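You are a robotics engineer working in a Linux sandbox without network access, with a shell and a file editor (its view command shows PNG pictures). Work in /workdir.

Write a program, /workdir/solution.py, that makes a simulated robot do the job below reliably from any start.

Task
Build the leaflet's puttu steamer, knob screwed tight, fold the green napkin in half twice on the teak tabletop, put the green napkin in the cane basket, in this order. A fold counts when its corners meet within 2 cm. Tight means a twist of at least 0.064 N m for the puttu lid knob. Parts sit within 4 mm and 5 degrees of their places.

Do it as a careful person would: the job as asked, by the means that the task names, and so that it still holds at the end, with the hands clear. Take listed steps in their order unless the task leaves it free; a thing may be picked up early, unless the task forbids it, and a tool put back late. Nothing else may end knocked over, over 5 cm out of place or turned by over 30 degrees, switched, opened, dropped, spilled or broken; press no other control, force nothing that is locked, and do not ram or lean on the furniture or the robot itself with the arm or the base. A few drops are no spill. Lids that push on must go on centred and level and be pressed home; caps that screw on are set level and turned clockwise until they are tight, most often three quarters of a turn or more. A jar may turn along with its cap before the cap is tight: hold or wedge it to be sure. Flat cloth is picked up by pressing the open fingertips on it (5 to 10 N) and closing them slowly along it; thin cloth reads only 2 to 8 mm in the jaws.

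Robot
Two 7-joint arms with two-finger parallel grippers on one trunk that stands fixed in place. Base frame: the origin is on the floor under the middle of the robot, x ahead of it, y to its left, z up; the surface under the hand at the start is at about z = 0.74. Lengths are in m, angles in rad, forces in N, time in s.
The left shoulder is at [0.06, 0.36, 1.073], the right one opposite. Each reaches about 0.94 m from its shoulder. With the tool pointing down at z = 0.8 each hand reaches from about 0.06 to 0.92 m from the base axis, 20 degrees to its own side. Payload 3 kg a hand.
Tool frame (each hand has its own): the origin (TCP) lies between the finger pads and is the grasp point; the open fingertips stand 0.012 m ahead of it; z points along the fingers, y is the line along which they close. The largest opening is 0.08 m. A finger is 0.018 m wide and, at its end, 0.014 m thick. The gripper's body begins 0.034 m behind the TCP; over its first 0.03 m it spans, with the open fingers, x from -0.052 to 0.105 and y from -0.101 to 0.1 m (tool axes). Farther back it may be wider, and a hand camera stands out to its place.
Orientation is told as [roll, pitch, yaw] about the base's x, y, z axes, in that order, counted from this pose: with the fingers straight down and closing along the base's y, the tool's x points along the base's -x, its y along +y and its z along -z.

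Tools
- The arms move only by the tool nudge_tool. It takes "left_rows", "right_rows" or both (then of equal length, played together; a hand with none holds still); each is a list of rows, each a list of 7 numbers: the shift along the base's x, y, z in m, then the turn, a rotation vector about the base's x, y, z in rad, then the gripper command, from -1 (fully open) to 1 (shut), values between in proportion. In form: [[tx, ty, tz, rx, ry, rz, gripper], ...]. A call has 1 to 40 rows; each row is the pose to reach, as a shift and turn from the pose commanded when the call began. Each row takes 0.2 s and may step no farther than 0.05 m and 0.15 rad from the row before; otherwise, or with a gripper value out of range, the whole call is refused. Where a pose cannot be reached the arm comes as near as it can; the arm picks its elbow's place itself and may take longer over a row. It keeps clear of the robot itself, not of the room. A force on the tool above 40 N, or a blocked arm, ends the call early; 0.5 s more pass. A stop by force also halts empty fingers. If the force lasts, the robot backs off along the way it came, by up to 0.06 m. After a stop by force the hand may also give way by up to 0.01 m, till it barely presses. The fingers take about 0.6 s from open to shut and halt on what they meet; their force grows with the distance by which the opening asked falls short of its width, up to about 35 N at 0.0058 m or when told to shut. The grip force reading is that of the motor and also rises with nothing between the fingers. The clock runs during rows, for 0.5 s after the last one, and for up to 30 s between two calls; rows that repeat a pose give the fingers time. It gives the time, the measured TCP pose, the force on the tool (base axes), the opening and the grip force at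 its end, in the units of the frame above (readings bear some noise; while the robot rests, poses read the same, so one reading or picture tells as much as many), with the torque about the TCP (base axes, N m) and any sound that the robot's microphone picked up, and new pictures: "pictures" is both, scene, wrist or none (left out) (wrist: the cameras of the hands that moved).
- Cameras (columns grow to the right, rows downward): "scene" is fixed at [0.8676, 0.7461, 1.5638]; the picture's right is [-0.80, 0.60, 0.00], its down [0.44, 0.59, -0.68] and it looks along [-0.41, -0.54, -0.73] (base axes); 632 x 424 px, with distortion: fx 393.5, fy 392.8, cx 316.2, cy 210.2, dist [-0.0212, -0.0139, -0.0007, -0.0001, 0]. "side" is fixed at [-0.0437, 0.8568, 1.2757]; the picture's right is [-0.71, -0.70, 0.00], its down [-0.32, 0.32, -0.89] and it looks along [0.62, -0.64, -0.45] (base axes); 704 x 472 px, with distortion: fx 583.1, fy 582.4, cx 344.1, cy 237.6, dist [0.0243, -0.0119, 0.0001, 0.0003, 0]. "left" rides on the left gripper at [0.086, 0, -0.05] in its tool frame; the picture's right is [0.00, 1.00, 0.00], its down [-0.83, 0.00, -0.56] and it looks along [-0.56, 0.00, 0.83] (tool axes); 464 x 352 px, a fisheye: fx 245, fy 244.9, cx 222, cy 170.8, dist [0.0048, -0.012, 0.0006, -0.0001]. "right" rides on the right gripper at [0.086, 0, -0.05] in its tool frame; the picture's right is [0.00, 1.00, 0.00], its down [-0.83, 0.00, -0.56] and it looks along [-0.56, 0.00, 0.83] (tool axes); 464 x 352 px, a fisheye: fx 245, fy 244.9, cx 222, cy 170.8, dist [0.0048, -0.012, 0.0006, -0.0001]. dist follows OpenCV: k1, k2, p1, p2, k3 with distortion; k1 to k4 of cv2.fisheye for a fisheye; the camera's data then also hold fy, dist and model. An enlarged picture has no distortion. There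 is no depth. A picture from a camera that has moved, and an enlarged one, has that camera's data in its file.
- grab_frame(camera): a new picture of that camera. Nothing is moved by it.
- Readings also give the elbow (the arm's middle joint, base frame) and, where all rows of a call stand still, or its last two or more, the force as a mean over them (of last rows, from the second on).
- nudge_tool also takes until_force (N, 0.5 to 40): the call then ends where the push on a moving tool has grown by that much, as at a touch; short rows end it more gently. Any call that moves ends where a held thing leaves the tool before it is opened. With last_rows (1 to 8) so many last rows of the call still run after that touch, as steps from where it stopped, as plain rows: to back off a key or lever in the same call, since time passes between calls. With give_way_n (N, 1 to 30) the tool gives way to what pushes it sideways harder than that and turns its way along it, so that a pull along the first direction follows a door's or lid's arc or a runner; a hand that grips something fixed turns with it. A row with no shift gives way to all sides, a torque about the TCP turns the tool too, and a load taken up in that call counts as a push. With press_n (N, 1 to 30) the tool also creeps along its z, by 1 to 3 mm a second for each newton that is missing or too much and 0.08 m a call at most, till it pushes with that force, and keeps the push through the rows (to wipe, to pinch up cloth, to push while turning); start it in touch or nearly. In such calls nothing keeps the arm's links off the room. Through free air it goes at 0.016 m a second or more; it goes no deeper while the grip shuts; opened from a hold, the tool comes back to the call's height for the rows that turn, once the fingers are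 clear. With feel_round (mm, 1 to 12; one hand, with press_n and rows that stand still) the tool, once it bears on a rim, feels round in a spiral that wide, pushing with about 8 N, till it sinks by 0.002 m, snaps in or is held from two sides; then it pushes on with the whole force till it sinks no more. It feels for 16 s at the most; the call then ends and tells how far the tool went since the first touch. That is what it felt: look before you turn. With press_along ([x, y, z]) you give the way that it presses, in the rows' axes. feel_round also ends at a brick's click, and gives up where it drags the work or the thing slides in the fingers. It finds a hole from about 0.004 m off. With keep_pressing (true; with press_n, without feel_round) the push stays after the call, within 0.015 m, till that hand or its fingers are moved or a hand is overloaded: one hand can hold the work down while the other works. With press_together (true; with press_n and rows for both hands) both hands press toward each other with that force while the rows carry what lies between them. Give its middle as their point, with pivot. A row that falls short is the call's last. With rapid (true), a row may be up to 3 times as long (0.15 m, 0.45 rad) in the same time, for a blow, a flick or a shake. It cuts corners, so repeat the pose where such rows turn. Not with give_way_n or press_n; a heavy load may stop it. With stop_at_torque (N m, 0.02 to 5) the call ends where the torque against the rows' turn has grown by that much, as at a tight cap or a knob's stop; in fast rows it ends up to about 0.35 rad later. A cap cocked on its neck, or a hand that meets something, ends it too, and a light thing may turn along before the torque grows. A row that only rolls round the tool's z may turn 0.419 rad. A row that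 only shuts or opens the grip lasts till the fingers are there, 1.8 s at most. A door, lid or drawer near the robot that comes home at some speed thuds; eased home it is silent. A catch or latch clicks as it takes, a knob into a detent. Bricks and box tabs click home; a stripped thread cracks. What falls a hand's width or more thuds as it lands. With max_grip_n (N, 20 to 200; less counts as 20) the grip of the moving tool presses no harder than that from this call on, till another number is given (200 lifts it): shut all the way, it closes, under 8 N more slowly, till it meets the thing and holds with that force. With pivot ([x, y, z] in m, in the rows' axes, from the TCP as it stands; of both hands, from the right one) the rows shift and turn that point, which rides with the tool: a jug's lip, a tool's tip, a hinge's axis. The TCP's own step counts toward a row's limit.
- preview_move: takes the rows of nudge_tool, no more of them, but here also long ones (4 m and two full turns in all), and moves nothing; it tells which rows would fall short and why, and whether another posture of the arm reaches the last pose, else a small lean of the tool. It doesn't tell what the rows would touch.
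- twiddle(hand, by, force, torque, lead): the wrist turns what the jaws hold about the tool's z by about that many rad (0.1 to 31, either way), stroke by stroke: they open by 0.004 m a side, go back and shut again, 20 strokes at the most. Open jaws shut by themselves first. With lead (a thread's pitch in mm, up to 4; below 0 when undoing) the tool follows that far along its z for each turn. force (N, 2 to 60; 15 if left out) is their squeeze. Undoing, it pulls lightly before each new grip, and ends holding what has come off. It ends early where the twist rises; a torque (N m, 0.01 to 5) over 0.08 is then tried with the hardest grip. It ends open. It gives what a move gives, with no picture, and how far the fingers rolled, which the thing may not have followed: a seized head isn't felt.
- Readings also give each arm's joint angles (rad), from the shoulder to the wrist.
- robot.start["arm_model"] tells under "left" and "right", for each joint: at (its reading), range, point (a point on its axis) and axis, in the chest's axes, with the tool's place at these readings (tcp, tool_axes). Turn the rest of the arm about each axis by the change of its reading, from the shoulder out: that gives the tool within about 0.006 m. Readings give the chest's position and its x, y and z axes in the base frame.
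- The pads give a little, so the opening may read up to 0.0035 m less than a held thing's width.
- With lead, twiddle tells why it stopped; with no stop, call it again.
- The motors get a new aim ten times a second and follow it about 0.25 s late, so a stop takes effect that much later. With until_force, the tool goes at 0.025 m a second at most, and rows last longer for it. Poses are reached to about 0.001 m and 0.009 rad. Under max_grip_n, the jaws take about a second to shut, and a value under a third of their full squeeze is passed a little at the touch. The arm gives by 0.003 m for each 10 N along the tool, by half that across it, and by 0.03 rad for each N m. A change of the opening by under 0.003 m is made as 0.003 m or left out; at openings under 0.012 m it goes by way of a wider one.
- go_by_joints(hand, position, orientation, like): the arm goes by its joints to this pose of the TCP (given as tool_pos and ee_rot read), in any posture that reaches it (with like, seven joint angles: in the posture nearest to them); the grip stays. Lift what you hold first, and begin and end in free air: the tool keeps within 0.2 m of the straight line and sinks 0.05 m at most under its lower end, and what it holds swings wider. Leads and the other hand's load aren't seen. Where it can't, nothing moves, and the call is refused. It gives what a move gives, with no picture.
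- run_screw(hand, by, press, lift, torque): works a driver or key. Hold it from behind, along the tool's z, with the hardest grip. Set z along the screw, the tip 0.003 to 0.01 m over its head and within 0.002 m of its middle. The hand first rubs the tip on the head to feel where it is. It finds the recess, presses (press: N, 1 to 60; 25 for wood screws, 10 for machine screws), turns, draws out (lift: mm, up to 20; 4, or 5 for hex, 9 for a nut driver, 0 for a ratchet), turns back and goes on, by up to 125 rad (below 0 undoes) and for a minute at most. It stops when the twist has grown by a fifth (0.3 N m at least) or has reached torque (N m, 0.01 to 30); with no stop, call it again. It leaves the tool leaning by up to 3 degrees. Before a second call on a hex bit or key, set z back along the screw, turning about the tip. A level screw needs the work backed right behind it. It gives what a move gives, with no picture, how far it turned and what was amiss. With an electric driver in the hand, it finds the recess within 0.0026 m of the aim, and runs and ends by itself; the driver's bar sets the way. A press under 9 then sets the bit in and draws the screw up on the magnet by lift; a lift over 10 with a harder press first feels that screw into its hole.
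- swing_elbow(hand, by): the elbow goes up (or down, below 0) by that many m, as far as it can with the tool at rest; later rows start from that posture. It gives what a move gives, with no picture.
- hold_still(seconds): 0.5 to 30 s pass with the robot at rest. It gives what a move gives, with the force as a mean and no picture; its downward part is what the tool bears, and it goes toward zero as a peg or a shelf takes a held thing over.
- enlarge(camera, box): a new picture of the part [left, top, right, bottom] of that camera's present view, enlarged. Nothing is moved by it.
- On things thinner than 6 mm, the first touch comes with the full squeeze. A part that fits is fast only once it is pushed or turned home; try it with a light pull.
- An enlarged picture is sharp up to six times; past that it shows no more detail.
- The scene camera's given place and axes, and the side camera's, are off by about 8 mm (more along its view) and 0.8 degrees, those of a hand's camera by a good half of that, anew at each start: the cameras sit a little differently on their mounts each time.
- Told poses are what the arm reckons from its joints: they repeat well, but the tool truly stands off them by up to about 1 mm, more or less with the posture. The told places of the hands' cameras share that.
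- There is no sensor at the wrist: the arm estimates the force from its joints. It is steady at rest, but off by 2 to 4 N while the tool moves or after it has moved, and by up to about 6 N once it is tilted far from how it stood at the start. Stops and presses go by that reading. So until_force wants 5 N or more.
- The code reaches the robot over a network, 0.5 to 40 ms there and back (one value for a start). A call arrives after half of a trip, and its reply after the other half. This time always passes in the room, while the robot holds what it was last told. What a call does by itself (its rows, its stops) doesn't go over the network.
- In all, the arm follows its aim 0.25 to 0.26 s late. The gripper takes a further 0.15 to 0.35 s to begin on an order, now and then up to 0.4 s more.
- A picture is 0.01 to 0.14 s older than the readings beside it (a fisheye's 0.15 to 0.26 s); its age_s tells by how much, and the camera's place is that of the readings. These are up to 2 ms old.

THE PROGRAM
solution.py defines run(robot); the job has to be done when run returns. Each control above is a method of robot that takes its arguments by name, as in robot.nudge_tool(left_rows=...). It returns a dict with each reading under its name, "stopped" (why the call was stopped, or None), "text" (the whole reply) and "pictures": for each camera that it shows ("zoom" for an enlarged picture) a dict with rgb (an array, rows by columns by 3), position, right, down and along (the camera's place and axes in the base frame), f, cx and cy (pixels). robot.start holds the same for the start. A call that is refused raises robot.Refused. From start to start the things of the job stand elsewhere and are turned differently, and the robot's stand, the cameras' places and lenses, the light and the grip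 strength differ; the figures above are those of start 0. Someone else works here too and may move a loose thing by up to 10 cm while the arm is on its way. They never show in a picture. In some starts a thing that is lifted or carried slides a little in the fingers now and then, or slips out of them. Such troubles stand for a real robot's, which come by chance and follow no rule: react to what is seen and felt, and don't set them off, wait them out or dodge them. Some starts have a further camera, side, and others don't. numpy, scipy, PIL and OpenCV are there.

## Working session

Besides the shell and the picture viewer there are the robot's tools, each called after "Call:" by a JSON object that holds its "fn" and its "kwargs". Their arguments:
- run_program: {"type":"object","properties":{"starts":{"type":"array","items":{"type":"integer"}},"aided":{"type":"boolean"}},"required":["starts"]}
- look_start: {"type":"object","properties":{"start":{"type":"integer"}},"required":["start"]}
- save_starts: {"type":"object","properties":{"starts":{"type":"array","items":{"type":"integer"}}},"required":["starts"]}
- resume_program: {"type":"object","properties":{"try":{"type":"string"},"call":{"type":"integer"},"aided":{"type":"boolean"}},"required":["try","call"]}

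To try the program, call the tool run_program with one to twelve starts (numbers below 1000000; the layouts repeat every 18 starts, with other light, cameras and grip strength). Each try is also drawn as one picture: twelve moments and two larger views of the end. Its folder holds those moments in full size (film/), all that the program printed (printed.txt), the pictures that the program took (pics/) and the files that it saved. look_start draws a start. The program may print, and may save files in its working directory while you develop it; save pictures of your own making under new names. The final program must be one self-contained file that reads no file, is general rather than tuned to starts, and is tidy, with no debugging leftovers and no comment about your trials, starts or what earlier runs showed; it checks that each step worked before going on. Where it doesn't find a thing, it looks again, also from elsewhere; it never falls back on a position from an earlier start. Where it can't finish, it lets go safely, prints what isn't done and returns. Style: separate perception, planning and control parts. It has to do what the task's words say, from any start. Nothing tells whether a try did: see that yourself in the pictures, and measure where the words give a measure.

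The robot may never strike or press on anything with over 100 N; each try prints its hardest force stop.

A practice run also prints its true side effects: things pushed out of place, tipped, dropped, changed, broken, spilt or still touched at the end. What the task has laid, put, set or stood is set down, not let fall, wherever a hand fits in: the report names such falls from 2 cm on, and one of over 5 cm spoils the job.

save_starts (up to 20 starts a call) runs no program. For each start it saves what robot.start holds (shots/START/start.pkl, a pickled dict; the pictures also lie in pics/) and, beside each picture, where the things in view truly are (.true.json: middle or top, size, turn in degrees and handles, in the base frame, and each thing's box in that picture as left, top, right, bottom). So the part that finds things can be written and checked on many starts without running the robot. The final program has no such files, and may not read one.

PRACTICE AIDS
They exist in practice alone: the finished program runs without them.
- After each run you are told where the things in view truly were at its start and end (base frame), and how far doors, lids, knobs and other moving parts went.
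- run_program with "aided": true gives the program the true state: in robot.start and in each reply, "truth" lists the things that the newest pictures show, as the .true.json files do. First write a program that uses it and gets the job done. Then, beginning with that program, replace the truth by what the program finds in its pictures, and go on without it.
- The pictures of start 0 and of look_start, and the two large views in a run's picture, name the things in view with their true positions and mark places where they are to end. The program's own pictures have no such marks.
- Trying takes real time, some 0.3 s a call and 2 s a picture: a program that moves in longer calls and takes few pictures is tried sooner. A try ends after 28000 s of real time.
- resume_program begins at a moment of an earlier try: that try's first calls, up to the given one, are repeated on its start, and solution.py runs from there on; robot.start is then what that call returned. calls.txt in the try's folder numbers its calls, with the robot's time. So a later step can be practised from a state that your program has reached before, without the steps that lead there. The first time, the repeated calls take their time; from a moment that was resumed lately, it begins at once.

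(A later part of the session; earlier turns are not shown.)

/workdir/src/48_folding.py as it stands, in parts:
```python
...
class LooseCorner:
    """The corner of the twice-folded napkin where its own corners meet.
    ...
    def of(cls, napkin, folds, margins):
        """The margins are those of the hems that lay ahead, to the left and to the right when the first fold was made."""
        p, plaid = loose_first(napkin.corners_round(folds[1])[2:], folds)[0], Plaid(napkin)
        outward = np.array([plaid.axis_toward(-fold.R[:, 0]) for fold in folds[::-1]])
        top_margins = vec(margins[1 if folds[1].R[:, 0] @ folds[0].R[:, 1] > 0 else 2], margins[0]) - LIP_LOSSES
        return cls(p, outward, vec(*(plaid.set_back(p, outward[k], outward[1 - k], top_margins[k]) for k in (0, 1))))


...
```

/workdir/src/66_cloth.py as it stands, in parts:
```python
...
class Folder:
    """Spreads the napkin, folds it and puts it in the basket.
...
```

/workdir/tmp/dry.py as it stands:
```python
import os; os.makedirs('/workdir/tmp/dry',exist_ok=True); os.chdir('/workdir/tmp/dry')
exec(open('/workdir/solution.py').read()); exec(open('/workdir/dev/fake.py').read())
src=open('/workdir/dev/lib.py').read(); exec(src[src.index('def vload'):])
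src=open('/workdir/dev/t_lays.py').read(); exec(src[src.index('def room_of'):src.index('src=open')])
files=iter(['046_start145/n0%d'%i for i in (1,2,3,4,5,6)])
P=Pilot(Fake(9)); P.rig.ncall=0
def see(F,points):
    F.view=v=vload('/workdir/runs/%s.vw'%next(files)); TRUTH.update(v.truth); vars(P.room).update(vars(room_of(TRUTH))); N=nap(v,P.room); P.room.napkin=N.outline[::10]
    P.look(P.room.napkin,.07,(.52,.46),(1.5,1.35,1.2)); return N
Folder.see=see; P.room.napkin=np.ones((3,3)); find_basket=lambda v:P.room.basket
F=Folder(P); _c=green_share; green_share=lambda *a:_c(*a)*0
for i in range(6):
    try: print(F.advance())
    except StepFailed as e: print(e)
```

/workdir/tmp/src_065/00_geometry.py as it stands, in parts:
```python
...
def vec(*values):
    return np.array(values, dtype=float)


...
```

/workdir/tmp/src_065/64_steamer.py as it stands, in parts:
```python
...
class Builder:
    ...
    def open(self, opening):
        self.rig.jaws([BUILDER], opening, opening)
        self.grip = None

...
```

```bash
cd /workdir; cat src/66_cloth.py
```

```text
# ---------------------------------------------------------------------------
# Control: the napkin
# ---------------------------------------------------------------------------

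PINCH_FORCE, STROKING_FORCE, HOLDING_FORCE, TAUT_FORCE = 8, 4, 5, 5
LEAST_CLOTH, MOST_CLOTH = 0.0008, 0.006
CLOSING_DIP = 0.015
MOST_SKEW = 0.009
MOST_MOVES, MOST_PULLS, FUSSY_LAYS, FUSSY_FOLDS = 30, 3, 5, 2


class Folder:
    """Spreads the napkin, folds it and puts it in the basket.

    It is spread by hanging it from pinches and laying it down again. The first fold is made by hanging it from
    the ends of a midline, the second by carrying one end over onto the other. `folds` holds a frame for each
    fold made, whose x the fold faces.
    """

    def __init__(self, pilot):
        self.pilot, self.rig, self.room = pilot, pilot.rig, pilot.room
        self.folds, self.shunned, self.lips, self.margins = [], [], [], []
        self.lay_count, self.fold_count, self.stroked_faults, self.last_share = 0, 0, np.inf, 0.0

    def see(self, points):
        self.view = self.pilot.look(points, 0.07, (0.52, 0.46, 0.58), (1.5, 1.35, 1.2))
        napkin = Napkin(Plan(self.view, points.min(axis=0) - 0.09, points.max(axis=0) + 0.09, TABLE + 0.002), self.room.front)
        self.room.napkin = napkin.outline[::10]
        return napkin

    def look(self):
        """The napkin as it lies now, sought where it was last known to be and then over the whole table."""
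        sightings = itertools.chain([self.room.napkin], map(rough_napkin, self.pilot.overviews()))
        for points in filter(len, sightings):
            with contextlib.suppress(StepFailed):
                for _ in range(2):
                    napkin = self.see(points)
                    if napkin.whole:
                        return napkin
                    points = self.room.napkin
        raise StepFailed("the napkin cannot be seen whole")

    def find_basket(self):
        room = self.room
        room.basket = find_basket(self.pilot.look(room.basket @ (BASKET.corners * (1.3, 1.3, 1)), 0.08, (0.52, 0.46, 0.58), (1.5, 1.35, 1.2, 1.05)))

    def approach(self, picks, opening):
        """Bring the open hands just over their pinches; two hands come in from their own sides."""
        rig, space = self.rig, self.pilot.space()
        if len(picks) == 1:
            self.pilot.park(other(*picks))
        for hand, pick in picks.items():
            aside = (vec(0, 0.06 if hand == "left" else -0.06, 0) + 0.05 * level(pick.R[:, 0])) * (len(picks) - 1)
            options = [space.lifted(hand, pick.shifted(aside * share), height) for share in (1, 0.5, 0) for height in (0.9, 0.98, 0.85)]
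            self.pilot.travel(hand, options[np.argmax(space.ease(hand, options, FULL_OPENING)[0].clip(None, 0.5))])
        rig.opening.update({hand: opening for hand in picks})
        rig.glide({hand: [pick.raised(0.06)] for hand, pick in picks.items()})

    def work_jaws(self, hands, openings, ahead, dip=0.0):
        """Take the fingers through the openings.

        The hands follow along ahead, so that the trailing fingers stay in place, and tip so as to dip the leading ones.
        """
        rig, steps = self.rig, {}
        for hand in hands:
            shares = (np.array(openings) - rig.opening[hand]) / (openings[-1] - rig.opening[hand])
            change = np.r_[ahead * (openings[-1] - rig.opening[hand]) / 2, dip * np.cross(UP, ahead)]
            steps[hand] = [(rig.pose(hand).nudged(share * change), opening) for share, opening in zip(shares, openings)]
        return rig.play(steps, go_on=True)

    def pinch(self, carry):
        """Press the fingertips on the cloth and close them."""
        rig, hang, picks = self.rig, carry.hang, carry.picks
        rig.glide({hand: [pick.raised(0.003)] for hand, pick in picks.items()}, within=0.0014, lever=0.16, speed=0.12)
        unloaded, opening = rig.loads(picks), hang.opening
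        for attempt in range(5):
            rig.bear_down(unloaded, PINCH_FORCE, 0.003 * (attempt == 0))
            openings = np.linspace(opening, 0.014, int(max(opening - 0.014, 0) / (0.005 if hang.pinned else 0.009)) + 1)[1:]
            jammed = self.work_jaws(picks, [*openings, 0.0, 0.0], hang.edge.R[:, 0] * hang.pinned, CLOSING_DIP * (attempt == 0))["stopped"]
            opening = min(map(rig.width, picks))
            if not jammed or opening < 0.012:
                break
            rig.opening.update({hand: rig.width(hand) for hand in picks})
        for _ in range(3):
            if max(map(rig.width, picks)) > MOST_CLOTH:
                rig.jaws(picks, 0.0, 0.0)
        if not self.holding(picks):
            raise StepFailed("a pinch came up empty")

    def holding(self, hands):
        return all(self.rig.width(hand) > LEAST_CLOTH for hand in hands)

    def draw_taut(self, carry):
        """Part the hands till the held edge pulls; gives the span at which it is straight but not strained."""
        rig = self.rig
        tops = {hand: path[:1] for hand, path in carry.descent(carry.widest_span()).items()}
        pulled = rig.follow(tops, speed=0.02, until_force=TAUT_FORCE)["stopped"]
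        return max(carry.hang.span, norm(rig.pose("left").p - rig.pose("right").p) - 0.015 * bool(pulled))

    def smooth_out(self, carry, ahead):
        """Open the fingers on the cloth: the trailing ones stay in place while the leading ones stroke it out ahead."""
        rig, space, hands = self.rig, self.pilot.space(), list(carry.sides)
        openings = (carry.hang.opening - 0.008,) * carry.hang.pinned + (0.044, 0.034)
        widest = next((opening for opening in openings if has_way_ahead(space, list(map(rig.pose, hands)), ahead, opening)), PARTING)
        if not carry.hang.pinned:
            rig.bear_down(rig.loads(hands), STROKING_FORCE, 0.003)
        self.work_jaws(hands, [*np.arange(0.012, widest - 0.003, 0.008), widest, widest], ahead)

    def brush_out(self, hands, ahead):
        """Let go of an edge that is curled back over the cloth, and brush it out flat as far as there is room."""
        rig, space = self.rig, self.pilot.space()
        poses = [rig.pose(hand) for hand in hands]
        opening, way = next((choice for choice in ((BRUSH_OPENING, BRUSH), (PARTING, BRUSH), (PARTING, BRUSH / 2))
                             if has_way_ahead(space, poses, ahead, *choice)), (PARTING, 0.0))
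        slope = poses[0].R[:, 1] * np.sign(poses[0].R[:, 1] @ ahead)
        self.work_jaws(hands, [*np.arange(0.014, opening - 0.003, 0.008), opening, opening], slope)
        rig.follow({hand: [rig.pose(hand).shifted(ahead * way)] for hand in hands}, speed=0.04)

    def hold_down(self, hang, sides):
        """Set the fingertips lightly on the cloth."""
        rig, poses = self.rig, {hand: pinching(self.room, hang, side) for hand, side in sides.items()}
        rig.opening.update({hand: hang.opening for hand in sides})
        rig.follow({hand: [pose.raised(0.035)] for hand, pose in poses.items()}, rest=2)
        rig.glide({hand: [pose.raised(0.006)] for hand, pose in poses.items()}, within=0.002, lever=0.16, speed=0.06)
        rig.bear_down(rig.loads(sides), HOLDING_FORCE, 0.002)

    def pull_out(self, hang, sides, length):
        """Hold the lower layers down with the leading finger, which stays in place, and draw the top one toward it with the other."""
        self.approach({hand: pinching(self.room, hang, side) for hand, side in sides.items()}, hang.opening)
        try:
            self.hold_down(hang, sides)
            openings = np.linspace(hang.opening, hang.opening - length, int(length / 0.004) + 1)[1:]
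            self.work_jaws(sides, [*openings, openings[-1], openings[-1]], -hang.edge.R[:, 0])
        finally:
            self.withdraw(sides)

    def press_out(self, hang, sides):
        """Hold the cloth down with one finger of each hand, which stays in place, and stroke it out backward with the other."""
        rig = self.rig
        self.hold_down(hang, sides)
        openings, steps = np.r_[np.linspace(PRESS_OPENING, FULL_OPENING, 10), FULL_OPENING, FULL_OPENING], {}
        for hand in sides:
            start = rig.pose(hand)
            way = -start.R[:, 1] * np.sign(start.R[:, 1] @ hang.edge.R[:, 0])
            steps[hand] = [(start.shifted(way * (reached - PRESS_OPENING) / 2), asked) for reached, asked in itertools.pairwise(openings)]
        rig.play(steps, go_on=True)
        self.let_go(sides)

    def let_go(self, hands):
        """Part the fingers, if they are still shut, and raise them off the cloth."""
        rig = self.rig
        if min(rig.opening[hand] for hand in hands) < PARTING:
            rig.jaws(hands, 0.014, PARTING, PARTING)
        rig.follow({hand: [rig.pose(hand).raised(0.045)] for hand in hands}, speed=0.1)

    def withdraw(self, hands):
        rig = self.rig
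        if min(rig.pose(hand).p[2] for hand in hands) < TABLE + 0.05 or min(rig.opening[hand] for hand in hands) < PARTING:
            self.let_go(hands)
        rig.opening.update({hand: FULL_OPENING for hand in hands})
        rig.follow({hand: [rig.pose(hand).shifted(0.04 * level(rig.pose(hand).R[:, 0]) + UP * 0.08)] for hand in hands})

    def miss(self, paths, stop):
        return max(norm(path[stop].p - self.rig.pose(hand).p) for hand, path in paths.items())

    def lower(self, carry, descent):
        """Follow the descent; where the hands cannot, they go back down the way that they came."""
        self.rig.follow(descent, speed=0.12, rest=1, go_on=True)
        if self.miss(descent, -1) > 0.02:
            trail = {hand: [carry.picks[hand].raised(0.015), *hoist, *descent[hand]] for hand, hoist in carry.hoist.items()}
            nearest = min(range(len(next(iter(trail.values())))), key=lambda stop: self.miss(trail, stop))
            self.rig.follow({hand: path[max(0, nearest - 1)::-1] for hand, path in trail.items()}, speed=0.12, go_on=True)
            raise StepFailed("the hands could not follow their way")
        if not self.holding(descent):
            raise StepFailed("the napkin slipped out of the fingers")

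    def peel(self, carry):
        """Raise a pinned edge a little; it is put down again unless the table is bare where it lay."""
        rig, hands = self.rig, list(carry.sides)
        rig.follow(carry.peel, speed=0.08, rest=1, go_on=True)
        covered = [green_share(self.pilot.glance(hand), spots) for hand, spots in carry.vacated.items() if len(spots) > 50]
        if not self.holding(hands) or max(covered, default=0) > 0.1:
            rig.follow(carry.hands([carry.held.raised(0.02), carry.held.raised(0.004)], carry.hang.span), speed=0.08, go_on=True)
            self.smooth_out(carry, carry.held.R[:, 0])
            raise StepFailed("a layer stayed on the table")

    def carry_out(self, carry):
        """Take the napkin up and lay it down as planned; if that fails, it is set down and let go."""
        hang, hands, hoist = carry.hang, list(carry.sides), carry.hoist
        turning_over, ahead = isinstance(carry, Turnover), carry.lay.end.R[:, 0]
        self.approach(carry.picks, hang.opening)
        try:
            self.pinch(carry)
            if turning_over:
                self.peel(carry)
            self.rig.follow(hoist, speed=0.1 if hang.pinned else 0.16, rest=0 if turning_over else 4, go_on=True)
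            if not turning_over:
                self.room.napkin = carry.lay.end @ hang.footprint
            is_up = self.holding(hands) and self.miss(hoist, -1) < 0.01
            self.lower(carry, carry.descent(self.draw_taut(carry) if hang.slack and is_up else hang.span))
            if turning_over:
                self.let_go(hands)
                for start, _ in carry.pressings:
                    self.press_out(start, carry.sides)
            elif hang.flipped:
                self.brush_out(hands, ahead)
            else:
                self.smooth_out(carry, ahead)
        finally:
            self.withdraw(hands)

    def stroke(self, hand, path):
        """Pass the shut fingers just over the cloth."""
        rig, (first, last) = self.rig, path
        self.approach({hand: first}, 0.0)
        rig.glide({hand: [first.raised(0.02)]}, within=0.001)
        rig.follow({hand: [first, last, last.raised(0.03)]}, speed=0.06)
        rig.opening[hand] = FULL_OPENING
        rig.follow({hand: [last.raised(0.1)]})

    def open_flaps(self, lines):
        hand = LOOKER
        for line in lines:
            if stroke := plan_stroke(self.pilot.space(), line, hand):
                hand = stroke[0]
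                self.lips.append(line[1])
                self.stroke(*stroke)

    def iron(self, napkin):
        for hang, sides in plan_ironing(self.pilot.space(), napkin, self.folds):
            self.approach({hand: pinching(self.room, hang, side) for hand, side in sides.items()}, PRESS_OPENING)
            try:
                self.press_out(hang, sides)
            finally:
                self.withdraw(sides)

    def relay(self, carry):
        """Lay the napkin out anew; the next hang has to be another one than this."""
        if carry is None:
            self.shunned = []
            raise StepFailed("the hands have no room to take the napkin")
        hang, end = carry.hang, carry.lay.end
        self.shunned.append(hang)
        self.lay_count, self.stroked_faults = self.lay_count + 1, np.inf
        self.carry_out(carry)
        self.shunned, self.lips = [replace(hang, edge=end)], [end @ vec(0.03, hang.offset + way * hang.width / 2, 0) for way in (1, -1)]

    def improve(self, napkin):
        """One move on a napkin that is not folded: spread it, open its corners or, once it is flat, fold it."""
        space, carry = self.pilot.space(), None
        skimming = napkin.share < min(0.7, self.last_share + 0.03)
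        self.last_share = 0.0 if skimming else napkin.share
        if napkin.is_folded(0):
            sheet = Sheet(napkin)
            lines, faults = stroke_lines(sheet), (sheet.gaps[:, 1:] - 0.008).clip(0).sum()
            if lines and faults < 0.6 * self.stroked_faults and sheet.gaps.max() > FLAT_ENOUGH:
                self.stroked_faults = faults
                self.open_flaps(lines)
                return
            carry = plan_first_fold(space, sheet, FLAT_ENOUGH + 0.001 * np.clip(self.lay_count - 3, 0, 2), self.lips, self.lay_count < FUSSY_LAYS)
            if carry:
                self.margins = [sheet.margin(carry.hang.edge.R @ way) for way in ((1, 0, 0), (0, 1, 0), (0, -1, 0))]
                self.fold_once(carry)
                return
            carry = plan_smoothing(space, sheet, self.shunned)
        self.relay(carry or plan_spreading(space, napkin, self.shunned, skimming))

    def fold_once(self, carry):
        self.carry_out(carry)
        napkin, self.shunned, self.fold_count = self.look(), [], self.fold_count + 1
        if not napkin.is_folded(1) or (self.fold_count <= FUSSY_FOLDS and skew(napkin, carry.lay.end) > MOST_SKEW):
            raise StepFailed("the corners of the first fold do not meet")
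        self.folds = [carry.lay.end]
        self.iron(napkin)

    def fold_again(self, napkin):
        carry = plan_second_fold(self.pilot.space(), napkin, self.folds[0], self.shunned)
        if carry is None:
            self.folds = []
            raise StepFailed("the hands have no room for the second fold")
        self.shunned.append(carry.hang)
        self.carry_out(carry)
        self.folds, self.shunned = [*self.folds, carry.fold], []
        self.even_out()

    def even_out(self):
        """Draw the top layer of the twice-folded napkin out until its corner lies on the others."""
        for _ in range(MOST_PULLS):
            napkin = self.look()
            pull = napkin.is_folded(2) and plan_evening(self.pilot.space(), LooseCorner.of(napkin, self.folds, self.margins))
            if not pull:
                return
            self.pull_out(*pull)

    def stow(self, napkin):
        carry = plan_stowing(self.pilot.space(), napkin, self.folds)
        if carry is None:
            self.folds = []
            raise StepFailed("the hands have no room to put the napkin in the basket")
        self.carry_out(carry)
        self.folds = [carry.lay.end @ carry.hang.edge.inverse() @ fold for fold in self.folds]
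        self.even_out()

    def advance(self):
        """Look at the napkin and make the next move; tells whether it lies folded in the basket."""
        napkin = self.look()
        while self.folds and not napkin.is_folded(len(self.folds)):
            print(f"Fold {len(self.folds)} is not neat and has to be made again.")
            self.folds.pop()
        if len(self.folds) == 2:
            self.find_basket()
            if self.room.in_basket(napkin.outline).all():
                return True
        (self.improve, self.fold_again, self.stow)[len(self.folds)](napkin)
        return False

    def fold_and_stow(self):
        for _ in range(MOST_MOVES):
            try:
                if self.advance():
                    return
            except StepFailed as trouble:
                print(f"Handling the napkin: {trouble}.")
        raise StepFailed("the napkin did not come to lie folded in the basket")
```

```bash
cd /workdir; cat tmp/dry2.py | head -60; timeout 120 python tmp/dry2.py 064_start204 6 7 7 7 8 9 10 11 11 11 11 2>&1 | tail -15; tail -25 tmp/dry/log.txt; rm -rf tmp/src_066; cp -r src tmp/src_066
```

```text
s=open('/workdir/tmp/dry.py').read()
import sys
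s=s.replace("['046_start145/n0%d'%i for i in (1,2,3,4,5,6)]","['%s/n%02d'%(sys.argv[1],int(i)) for i in sys.argv[2:]]").replace("range(6)","range(4)").replace("F=Folder(P);","F=Folder(P); F.lay_count=6; F.stroked_faults=0;")
s=s.replace("vars(P.room).update(vars(room_of(TRUTH)))","vars(P.room).update(vars(room_of(pickle.load(open('/workdir/tmp/rooms.pkl','rb'))[int(sys.argv[1].split('start')[1])%18])))")
exec(s)
False
False
False
True
  #137 t=159.6 nudge_tool 
  #138 t=159.6 enlarge 
  #139 t=163.7 nudge_tool 
  held [0.002, 0.002] [0.002, 0.002]
  #140 t=165.2 nudge_tool 
  #141 t=166.3 nudge_tool 
  #142 t=167.4 nudge_tool 
  #143 t=169.9 go_by_joints 
  #144 t=172.4 go_by_joints 
  #145 t=173.4 hold_still 
  #146 t=173.4 enlarge 
  #147 t=173.4 enlarge 
LOOK n06 0.24 f2 1 [187, 180] d [10, 12, 20, 31, 39, 43] z [-22, 7, 4, 2] #147 t173 real 18
   back [8, -1] true 0(21,29,-22) 1(10,-1,7) 2(3,6,4) 3(6,17,2) xy 32 3d 43
PRINT False
  #148 t=175.9 go_by_joints 
  #149 t=176.9 hold_still 
  #150 t=176.9 enlarge 
  #151 t=176.9 enlarge 
LOOK n07 0.25 f2 1 [186, 183] d [8, 10, 16, 28, 37, 38] z [5, 14, 13, 11] #151 t177 real 18
   back [11, 3] true 0(39,-2,0) 1(12,3,9) 2(4,9,8) 3(7,17,6) xy 38 3d 38
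  #152 t=177.8 nudge_tool 
  #153 t=178.8 hold_still 
  #154 t=178.8 enlarge 
PRINT True
```

```bash
cd /workdir; grep -v '^  #' tmp/dry/log.txt | cut -c1-200; cat tmp/dry.py | head -50
```

```text
LOOK n01 0.91 f0 1 [355, 353] sheet 0:s8/d13/z14 1:s5/d4/z0 2:s5/d1/z0 3:s13/d21/z11 hems [2, 5, 14, 3] #5 t6 real 0
 PLAN fold span 0.315 85>82 [230, 95] run 0.27  lr
  pinch [0.002, 0.002] z [-12.4, -12.4] #18
LOOK n02 0.47 f0 0 [355, 181] d [2, 29, 333, 335, 349, 350] z [2, 0, 1, 26] #37 t45 real 9
  skew 3
 IRON
  press l 7 [10] [0]
  press l 7 [10] [0]
PRINT False
LOOK n03 0.47 f1 1 [355, 181] d [2, 29, 333, 335, 349, 350] z [2, 0, 1, 26] #69 t80 real 14
 PLAN turn span 0.140 -7>-11 [125, 54] run 0.00 (0.0, 0.15) lr
  pinch [0.002, 0.002] z [-12.4, -12.4] #82
  covered 0.05
  covered 0.00
  held [0.002, 0.002] [0.002, 0.002]
  press lr 7 [10, 11] [0, 0]
  press lr 7 [10, 11] [0, 0]
LOOK n04 0.47 f2 0 [355, 181] d [2, 29, 333, 335, 349, 350] z [2, 0, 1, 26] #117 t132 real 15
PRINT False
LOOK n05 0.24 f2 1 [185, 182] d [16, 25, 30, 35, 37, 50] z [0, 20, 20, 21] #121 t135 real 16
   back [19, 43] true 0(13,24,0) 1(59,22,20) 2(35,4,20) 3(23,15,21) xy 46 3d 50
 PLAN stow span 0.141 -23>4 [241, -294] run 0.18 (0.15, 0.15) lr
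  pinch [0.002, 0.002] z [-12.4, -12.4] #136
  held [0.002, 0.002] [0.002, 0.002]
LOOK n06 0.24 f2 1 [187, 180] d [10, 12, 20, 31, 39, 43] z [-22, 7, 4, 2] #147 t173 real 18
   back [8, -1] true 0(21,29,-22) 1(10,-1,7) 2(3,6,4) 3(6,17,2) xy 32 3d 43
PRINT False
LOOK n07 0.25 f2 1 [186, 183] d [8, 10, 16, 28, 37, 38] z [5, 14, 13, 11] #151 t177 real 18
   back [11, 3] true 0(39,-2,0) 1(12,3,9) 2(4,9,8) 3(7,17,6) xy 38 3d 38
PRINT True
import os; os.makedirs('/workdir/tmp/dry',exist_ok=True); os.chdir('/workdir/tmp/dry')
exec(open('/workdir/solution.py').read()); exec(open('/workdir/dev/fake.py').read())
src=open('/workdir/dev/lib.py').read(); exec(src[src.index('def vload'):])
src=open('/workdir/dev/t_lays.py').read(); exec(src[src.index('def room_of'):src.index('src=open')])
files=iter(['046_start145/n0%d'%i for i in (1,2,3,4,5,6)])
P=Pilot(Fake(9)); P.rig.ncall=0
def see(F,points):
    F.view=v=vload('/workdir/runs/%s.vw'%next(files)); TRUTH.update(v.truth); vars(P.room).update(vars(room_of(TRUTH))); N=nap(v,P.room); P.room.napkin=N.outline[::10]
    P.look(P.room.napkin,.07,(.52,.46),(1.5,1.35,1.2)); return N
Folder.see=see; P.room.napkin=np.ones((3,3)); find_basket=lambda v:P.room.basket
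F=Folder(P); _c=green_share; green_share=lambda *a:_c(*a)*0
for i in range(6):
    try: print(F.advance())
    except StepFailed as e: print(e)
```

```bash
cd /workdir; cat src/48_folding.py
```

```text
# ---------------------------------------------------------------------------
# Planning: folding the napkin and stowing it
# ---------------------------------------------------------------------------

CREASE_INSET, CREASE_OPENING, FOLD_DRAG = 0.018, 0.065, 0.04
LOOP, LOOP_OPENING, LOOP_DIP = 0.042, 0.052, 0.04
OVERSHOOT = vec(-0.007, 0.001)
LIP_LOSSES, FAIR_SET_BACKS = vec(0.004, 0.002), vec(0.01, 0.013)
STOWING_DIP, STOWING_REACH = 0.022, 0.054
LOOSE_INSET, JOINED_INSET = 0.026, 0.012
LEANS = ((0.0, 0.15), (0.15, 0.0), (0.0, 0.3), (0.15, 0.15), (0.3, 0.0), (0.2, 0.3))


def edge_hang(loose, joined, middle, leans):
    """The hang from loops of all layers at an edge of the folded napkin.

    The edge runs from loose corners to an end of the first fold; the leans are those of the left and the right hand.
    """
    across, span = unit(level(joined - loose)), norm(joined - loose) - LOOSE_INSET - JOINED_INSET
    outward = np.cross(across, UP) * np.sign(np.cross(across, UP) @ (loose - middle))
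    edge = frame(at_height(loose + across * (LOOSE_INSET + span / 2), TABLE), heading(outward))
    return Hang(along(edge, LOOP_OPENING / 2 - LOOP), span, HALF - 0.025, HALF, opening=LOOP_OPENING, dip=LOOP_DIP,
                splays=leans if outward[0] > 0 else leans[::-1], pinned=True)


@dataclass(frozen=True, eq=False)
class Turnover(Carry):
    """A fold made by carrying the held edge over onto the opposite one; the lay's end is where the pinches come down.

    First the napkin is drawn back by the lay's run, which brings a far edge within reach.
    """

    @property
    def start(self):
        return along(self.held, self.lay.run)

    @property
    def peel(self):
        """The paths that raise the pinched edge and leave the rest of the cloth where it is."""
        return self.hands([along(self.held, -0.004, 0.018), along(self.held, -0.022, 0.045)], self.hang.span)

    @property
    def vacated(self):
        """For each hand, points of the table that are bare once it has peeled a pinned edge off it."""
        x, y = (grid.ravel() for grid in np.meshgrid(np.linspace(0.004, 0.03, 14), np.linspace(-0.02, 0.02, 20)))
        spots = {hand: self.held @ np.c_[x, side * self.hang.span / 2 + y, 0 * x] for hand, side in self.sides.items()}
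        return {hand: points[self.space.room.is_open_table(points, 0.005)] for hand, points in spots.items()}

    @property
    def hoist(self):
        return self.hands([along(self.start, -0.012, 0.03)] * bool(self.lay.run) + [along(self.start, -0.022, 0.045)], self.hang.span)

    def descent(self, span):
        """An arch so low that the lying half is not pulled."""
        way = norm(self.lay.end.p - self.start.p)
        arch = [(0.045, 0.07), (0.09, 0.105), (way / 2, 0.125), (way - 0.075, 0.1), (way - 0.03, 0.06), (way - 0.005, 0.025), (way, 0.005)]
        return self.hands([self.start.blend(self.lay.end, gone / way).raised(height) for gone, height in arch], span)

    @property
    def drawn_back(self):
        return replace(self.hang, edge=along(self.start, -0.012, 0.03), opening=0.0)

    @property
    def landing(self):
        return replace(self.hang, edge=self.lay.end, opening=0.0)

    @property
    def pressings(self):
        """The strokes that unroll the loops once they have been put down."""
        return [pressing(self.landing, beyond) for beyond in (LOOP - 0.026, LOOP + 0.004)]

    @property
    def pressed(self):
        return self.pressings[-1][1]

    @property
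    def fold(self):
        return self.start.blend(self.lay.end, 0.5)


def turnover(space, taken, target, leans, drag):
    """The turnover from one edge (loose end, joined end) of the strip to the other."""
    middle = (taken.mean(axis=0) + target.mean(axis=0)) / 2
    hang, under = (edge_hang(*edge, middle, leans) for edge in (taken, target))
    to_loose = np.sign(under.edge.R[:, 1] @ (target[0] - target[1]))
    end = under.edge @ frame(vec(OVERSHOOT[0] - LOOP_OPENING / 2, to_loose * (OVERSHOOT[1] + (under.span - hang.span) / 2), 0), np.pi)
    left = 1 if hang.edge.R[0, 0] > 0 else -1
    return Turnover(space, hang, {"left": left, "right": -left}, Lay(along(end, drag), drag))


def turnover_merits(space, options):
    """For each turnover, how well it can be made: easy for the arms, with upright tools and no dragging."""
    room, eases = space.room, np.full(len(options), -1.0)
    lying = np.array([option.fold @ option.hang.footprint for option in options])
    free = ~(room.on_board(lying, 0.005) | room.in_basket(lying, 0.005) | ~room.is_open_table(lying)).any(axis=1)
    for left in (1, -1):
        chosen = np.flatnonzero(free & [left * option.hang.edge.R[0, 0] > 0.8 for option in options])
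        eases[chosen] = 1.0
        for stage, rate in (("hang", pick_eases), ("landing", hold_eases), ("pressed", stroke_eases), ("drawn_back", hold_eases)):
            if len(chosen):
                eases[chosen] = np.minimum(eases[chosen], rate(space, [getattr(options[i], stage) for i in chosen], {"left": left, "right": -left}))
                chosen = chosen[eases[chosen] > 0]
    costs = np.array([2 * sum(option.hang.splays) + 7 * option.lay.run for option in options])
    return np.where(eases > 0, 3 * eases.clip(None, 0.7) - costs, -np.inf)


def plan_first_fold(space, sheet, tolerance, lips, strict):
    """The fold hung from a midline, laid on the teak where the second fold can be made.

    The hem that lands underneath has to be flat and should have none of the lips, points where the cloth
    has been bent upward, or it would be tucked in.
    """
    def sequel(least, _, lays):
        best = np.full(len(lays), -np.inf)
        edges = np.array([[(0.024 - HALF, way * HALF, 0), (0.02, way * HALF, 0)] for way in (1, -1)])
        for drag, (taken, target), leans in itertools.product((0.0, 0.04, 0.08, 0.12), (edges, edges[::-1]), LEANS[:3]):
            if best.max() < 1.6 - 6 * drag or not drag:
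                best = np.maximum(best, turnover_merits(space, [turnover(space, lay.end @ taken, lay.end @ target, leans, drag) for lay in lays]))
        return np.where(best > least, best, -np.inf)

    def lays(hang):
        return [lay for lay in table_lays(space.room, hang, FOLD_DRAG, True) if abs(lay.end.R[1, 0]) > 0.85]

    ranked = []
    for k, (start, end) in enumerate(HEMS[:, [0, -1]]):
        under, over = sheet.gaps[k].max(), sheet.gaps[k - 2].max()
        lip_count = sum(norm(sheet.place(HEMS[k]) - lip).min() < 0.06 for lip in lips)
        if under < tolerance and over < tolerance + 0.004 and sheet.gaps.max() < tolerance + 0.012 and not (strict and lip_count):
            hang = hang_between(*sheet.place(np.outer((0.5, -0.5), end - start)), HALF + FINGERTIP - CREASE_OPENING / 2, NAPKIN_SIDE,
                                opening=CREASE_OPENING, dip=0.0)
            ranked.append((under + 0.5 * over + 0.008 * lip_count, replace(hang, span=hang.span - 2 * CREASE_INSET)))
    hangs = [hang for _, hang in sorted(ranked, key=lambda entry: entry[0])]
    return first_feasible(space, hangs, lays, functools.partial(sequel, 0.3)) or first_feasible(space, hangs, lays, functools.partial(sequel, -2))


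def skew(napkin, fold):
    """How much nearer to the first fold one loose corner lies than the other."""
    return np.ptp(napkin.corners_round(fold)[2:] @ fold.R[:, 0])


def plan_second_fold(space, napkin, fold, shunned):
    """The turnover of a napkin whose first fold faces the x of that frame; it brings the loose corners exactly together."""
    ends = napkin.corners_round(fold)[[[3, 0], [2, 1]]]
    options = [turnover(space, *edges, *way) for edges in (ends, ends[::-1]) for way in itertools.product(LEANS, np.arange(0, 0.17, 0.02))]
    ranked = []
    for option, merit in zip(options, turnover_merits(space, options)):
        tried = sum(option.hang.apart(hang) < 0.06 for hang in shunned)
        if np.isfinite(merit):
            ranked.append((merit - 0.7 * tried + 0.2 * option.hang.edge.R[0, 0], option))
    return next((option for _, option in sorted(ranked, key=lambda entry: -entry[0]) if option.is_free()), None)


def loose_first(corners, folds):
    """The corners of the folded napkin, those away from its first fold first."""
    return sorted(corners, key=lambda corner: corner @ folds[0].R[:, 0])


def plan_ironing(space, napkin, folds):
    """The strokes, each a hang and its hand {hand: side}, that flatten the loose corners of the folded napkin."""
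    strokes = []
    for corner in loose_first(napkin.corners_round(folds[-1])[2:], folds)[:3 - len(folds)]:
        inward = heading(folds[-1].R @ (np.sign((napkin.middle - corner) @ folds[-1].R) * (1, 1, 0)))
        ranked = []
        for angle, beyond, splay in itertools.product((0.0, -0.3, 0.3, -0.6, 0.6), (0.002, -0.006), (0.0, -0.2, 0.2)):
            stroke = pressing(Hang(frame(at_height(corner, TABLE), inward + angle), 0.0, 0.0, 0.0, splays=(splay, splay)), beyond)
            ranked += [(min(ease, 0.5) - 0.5 * abs(angle) - abs(splay) + 20 * beyond + 0.1 * (LOOKER in sides), stroke[0], sides)
                       for sides in hand_choices(stroke[0]) if (ease := stroke_eases(space, stroke[::-1], sides).min()) > 0.1]
        if ranked:
            strokes.append(max(ranked, key=lambda entry: entry[0])[1:])
    return strokes


@dataclass(frozen=True, eq=False)
class LooseCorner:
    """The corner of the twice-folded napkin where its own corners meet.

    The outward directions lead away from the second fold and from the first; the top layer lies back along them by the set-backs.
    """
    p: np.ndarray
    outward: np.ndarray
    set_backs: np.ndarray

    @classmethod
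    def of(cls, napkin, folds, margins):
        """The margins are those of the hems that lay ahead, to the left and to the right when the first fold was made."""
        p, plaid = loose_first(napkin.corners_round(folds[1])[2:], folds)[0], Plaid(napkin)
        outward = np.array([plaid.axis_toward(-fold.R[:, 0]) for fold in folds[::-1]])
        top_margins = vec(margins[1 if folds[1].R[:, 0] @ folds[0].R[:, 1] > 0 else 2], margins[0]) - LIP_LOSSES
        return cls(p, outward, vec(*(plaid.set_back(p, outward[k], outward[1 - k], top_margins[k]) for k in (0, 1))))


def plan_evening(space, corner):
    """The pull that draws the top layer out to the others while a finger holds those down: its hang, its hand {hand: side} and its length."""
    ranked = []
    for k in np.flatnonzero(corner.set_backs > FAIR_SET_BACKS):
        for hold, inset, angle, splay in itertools.product((0.006, 0.01, 0.014), (0.022, 0.04), (0.0, -0.25, 0.25), (0.0, -0.15, 0.15)):
            length = corner.set_backs[k] - hold
            pin = corner.p - hold * corner.outward[k] - (max(corner.set_backs[1 - k], 0) + inset) * corner.outward[1 - k]
            edge = frame(at_height(pin, TABLE), heading(corner.outward[k]) + angle)
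            opening = min(length + 0.04, FULL_OPENING)
            hang = Hang(along(edge, -opening / 2), 0.0, 0.0, 0.0, opening=opening, dip=PULL_DIP, splays=(splay, splay))
            for sides in hand_choices(hang):
                tips = fingertips(pinching(space.room, hang, *sides.values()), opening)
                off_walls = space.room.in_basket(tips, -0.013).all() or not space.room.in_basket(tips).any()
                if length > 0.004 and off_walls and (ease := stroke_eases(space, [hang], sides)[0]) > 0.1:
                    merit = 100 * (length - FAIR_SET_BACKS[k]) + min(ease, 0.5) - abs(angle) - 2 * abs(splay) - 8 * inset + 0.1 * (LOOKER in sides)
                    ranked.append((merit, hang, sides, length))
    return max(ranked, key=lambda entry: entry[0])[1:] if ranked else None


class Stowing(Lay):
    """A lay that lets the lower edge down outside the basket and draws it in over the rim, so that its layers trail flat."""

    def edges(self, length):
        stops = [(-0.02, length + 0.05), (-0.015, length + 0.012), (0.04, length - 0.005), (0.085, length - 0.04), (0.115, 0.085), (self.run - 0.02, 0.05)]
        return [along(self.end, x - self.run, z - TOUCH_HEIGHT) for x, z in [*stops, (self.run, 0.032), (self.run, TOUCH_HEIGHT + 0.004)]]


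def plan_stowing(space, napkin, folds):
    """The carry that takes the napkin by loops at its second fold, away from the loose corners, and lays it squarely in the basket."""
    lays = [Stowing(space.room.basket @ frame(np.zeros(3), quarter * np.pi / 2 + angle) @ frame(vec(STOWING_REACH, side, 0), 0),
                    STOWING_REACH + BASKET.size[0] / 2, -5 * abs(angle) - 20 * abs(side))
            for quarter, angle, side in itertools.product(range(4), (-0.16, -0.08, 0, 0.08, 0.16), (-0.008, 0, 0.008))]
    edge = loose_first(napkin.corners_round(folds[1])[:2], folds)
    hangs = [replace(edge_hang(*edge, napkin.middle, leans), dip=STOWING_DIP) for leans in LEANS]
    return first_feasible(space, [*hangs, replace(hangs[0], span=0.0, splays=None)], lambda _: lays)
```

```bash
cd /workdir; cat > tmp/dry3.py <<'E'
s=open('/workdir/tmp/dry2.py').read()
s=s.replace("exec(s)","""s=s.replace("F=Folder(P);","_of=LooseCorner.of.__func__; LooseCorner.of=classmethod(lambda c,*a: replace(_of(c,*a),set_backs=vec(.02,.016))); F=Folder(P);");exec(s)""")
exec(s)
E
timeout 200 python tmp/dry3.py 064_start204 6 7 7 8 8 8 9 10 10 11 11 11 11 11 2>&1 | tail -8; grep -v '^  #' tmp/dry/log.txt | cut -c1-200
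```

```text
False
False
False
True
LOOK n01 0.91 f0 1 [355, 353] sheet 0:s8/d13/z14 1:s5/d4/z0 2:s5/d1/z0 3:s13/d21/z11 hems [2, 5, 14, 3] #5 t6 real 0
 PLAN fold span 0.315 85>82 [230, 95] run 0.27  lr
  pinch [0.002, 0.002] z [-12.4, -12.4] #18
LOOK n02 0.47 f0 0 [355, 181] d [2, 29, 333, 335, 349, 350] z [2, 0, 1, 26] #37 t45 real 8
  skew 3
 IRON
  press l 7 [10] [0]
  press l 7 [10] [0]
PRINT False
LOOK n03 0.47 f1 1 [355, 181] d [2, 29, 333, 335, 349, 350] z [2, 0, 1, 26] #69 t80 real 13
 PLAN turn span 0.140 -7>-11 [125, 54] run 0.00 (0.0, 0.15) lr
  pinch [0.002, 0.002] z [-12.4, -12.4] #82
  covered 0.05
  covered 0.00
  held [0.002, 0.002] [0.002, 0.002]
  press lr 7 [10, 11] [0, 0]
  press lr 7 [10, 11] [0, 0]
LOOK n04 0.24 f2 1 [185, 182] d [16, 25, 30, 35, 37, 50] z [0, 20, 20, 21] #117 t132 real 15
   back [20, 16] true 0(13,24,0) 1(59,22,20) 2(35,4,20) 3(23,15,21) xy 46 3d 50
 PULL left 14 dir 160 dip 0.022 0.0 7 [10] [0]
LOOK n05 0.24 f2 1 [185, 182] d [16, 25, 30, 35, 37, 50] z [0, 20, 20, 21] #136 t151 real 22
   back [20, 16] true 0(13,24,0) 1(59,22,20) 2(35,4,20) 3(23,15,21) xy 46 3d 50
 PULL left 14 dir 160 dip 0.022 0.0 7 [10] [0]
LOOK n06 0.24 f2 1 [185, 182] d [16, 25, 30, 35, 37, 50] z [0, 20, 20, 21] #155 t170 real 29
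   back [20, 16] true 0(13,24,0) 1(59,22,20) 2(35,4,20) 3(23,15,21) xy 46 3d 50
 PULL left 14 dir 160 dip 0.022 0.0 7 [10] [0]
PRINT False
LOOK n07 0.24 f2 1 [187, 180] d [10, 12, 20, 31, 39, 43] z [-22, 7, 4, 2] #174 t188 real 35
   back [20, 16] true 0(21,29,-22) 1(10,-1,7) 2(3,6,4) 3(6,17,2) xy 32 3d 43
 PLAN stow span 0.141 -21>4 [241, -294] run 0.18 (0.3, 0.0) lr
  pinch [0.002, 0.002] z [-12.4, -12.4] #189
  held [0.002, 0.002] [0.002, 0.002]
LOOK n08 0.25 f2 1 [186, 183] d [8, 10, 16, 28, 37, 38] z [5, 14, 13, 11] #200 t227 real 37
   back [20, 16] true 0(39,-2,0) 1(12,3,9) 2(4,9,8) 3(7,17,6) xy 38 3d 38
 PULL right 14 dir -171 dip 0.022 0.0 7 [15] [0]
LOOK n09 0.25 f2 1 [186, 183] d [8, 10, 16, 28, 37, 38] z [5, 14, 13, 11] #220 t250 real 43
   back [20, 16] true 0(39,-2,0) 1(12,3,9) 2(4,9,8) 3(7,17,6) xy 38 3d 38
 PULL right 14 dir -171 dip 0.022 0.0 7 [15] [0]
LOOK n10 0.25 f2 1 [186, 182] d [7, 10, 15, 30, 38, 38] z [5, 12, 11, 9] #240 t272 real 50
   back [20, 16] true 0(39,-1,0) 1(10,3,7) 2(3,10,6) 3(5,17,4) xy 38 3d 38
 PULL right 14 dir -171 dip 0.022 0.0 7 [15] [0]
PRINT False
LOOK n11 0.25 f2 1 [186, 182] d [7, 10, 15, 30, 38, 38] z [5, 12, 11, 9] #260 t295 real 56
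   back [20, 16] true 0(39,-1,0) 1(10,3,7) 2(3,10,6) 3(5,17,4) xy 38 3d 38
PRINT True
```

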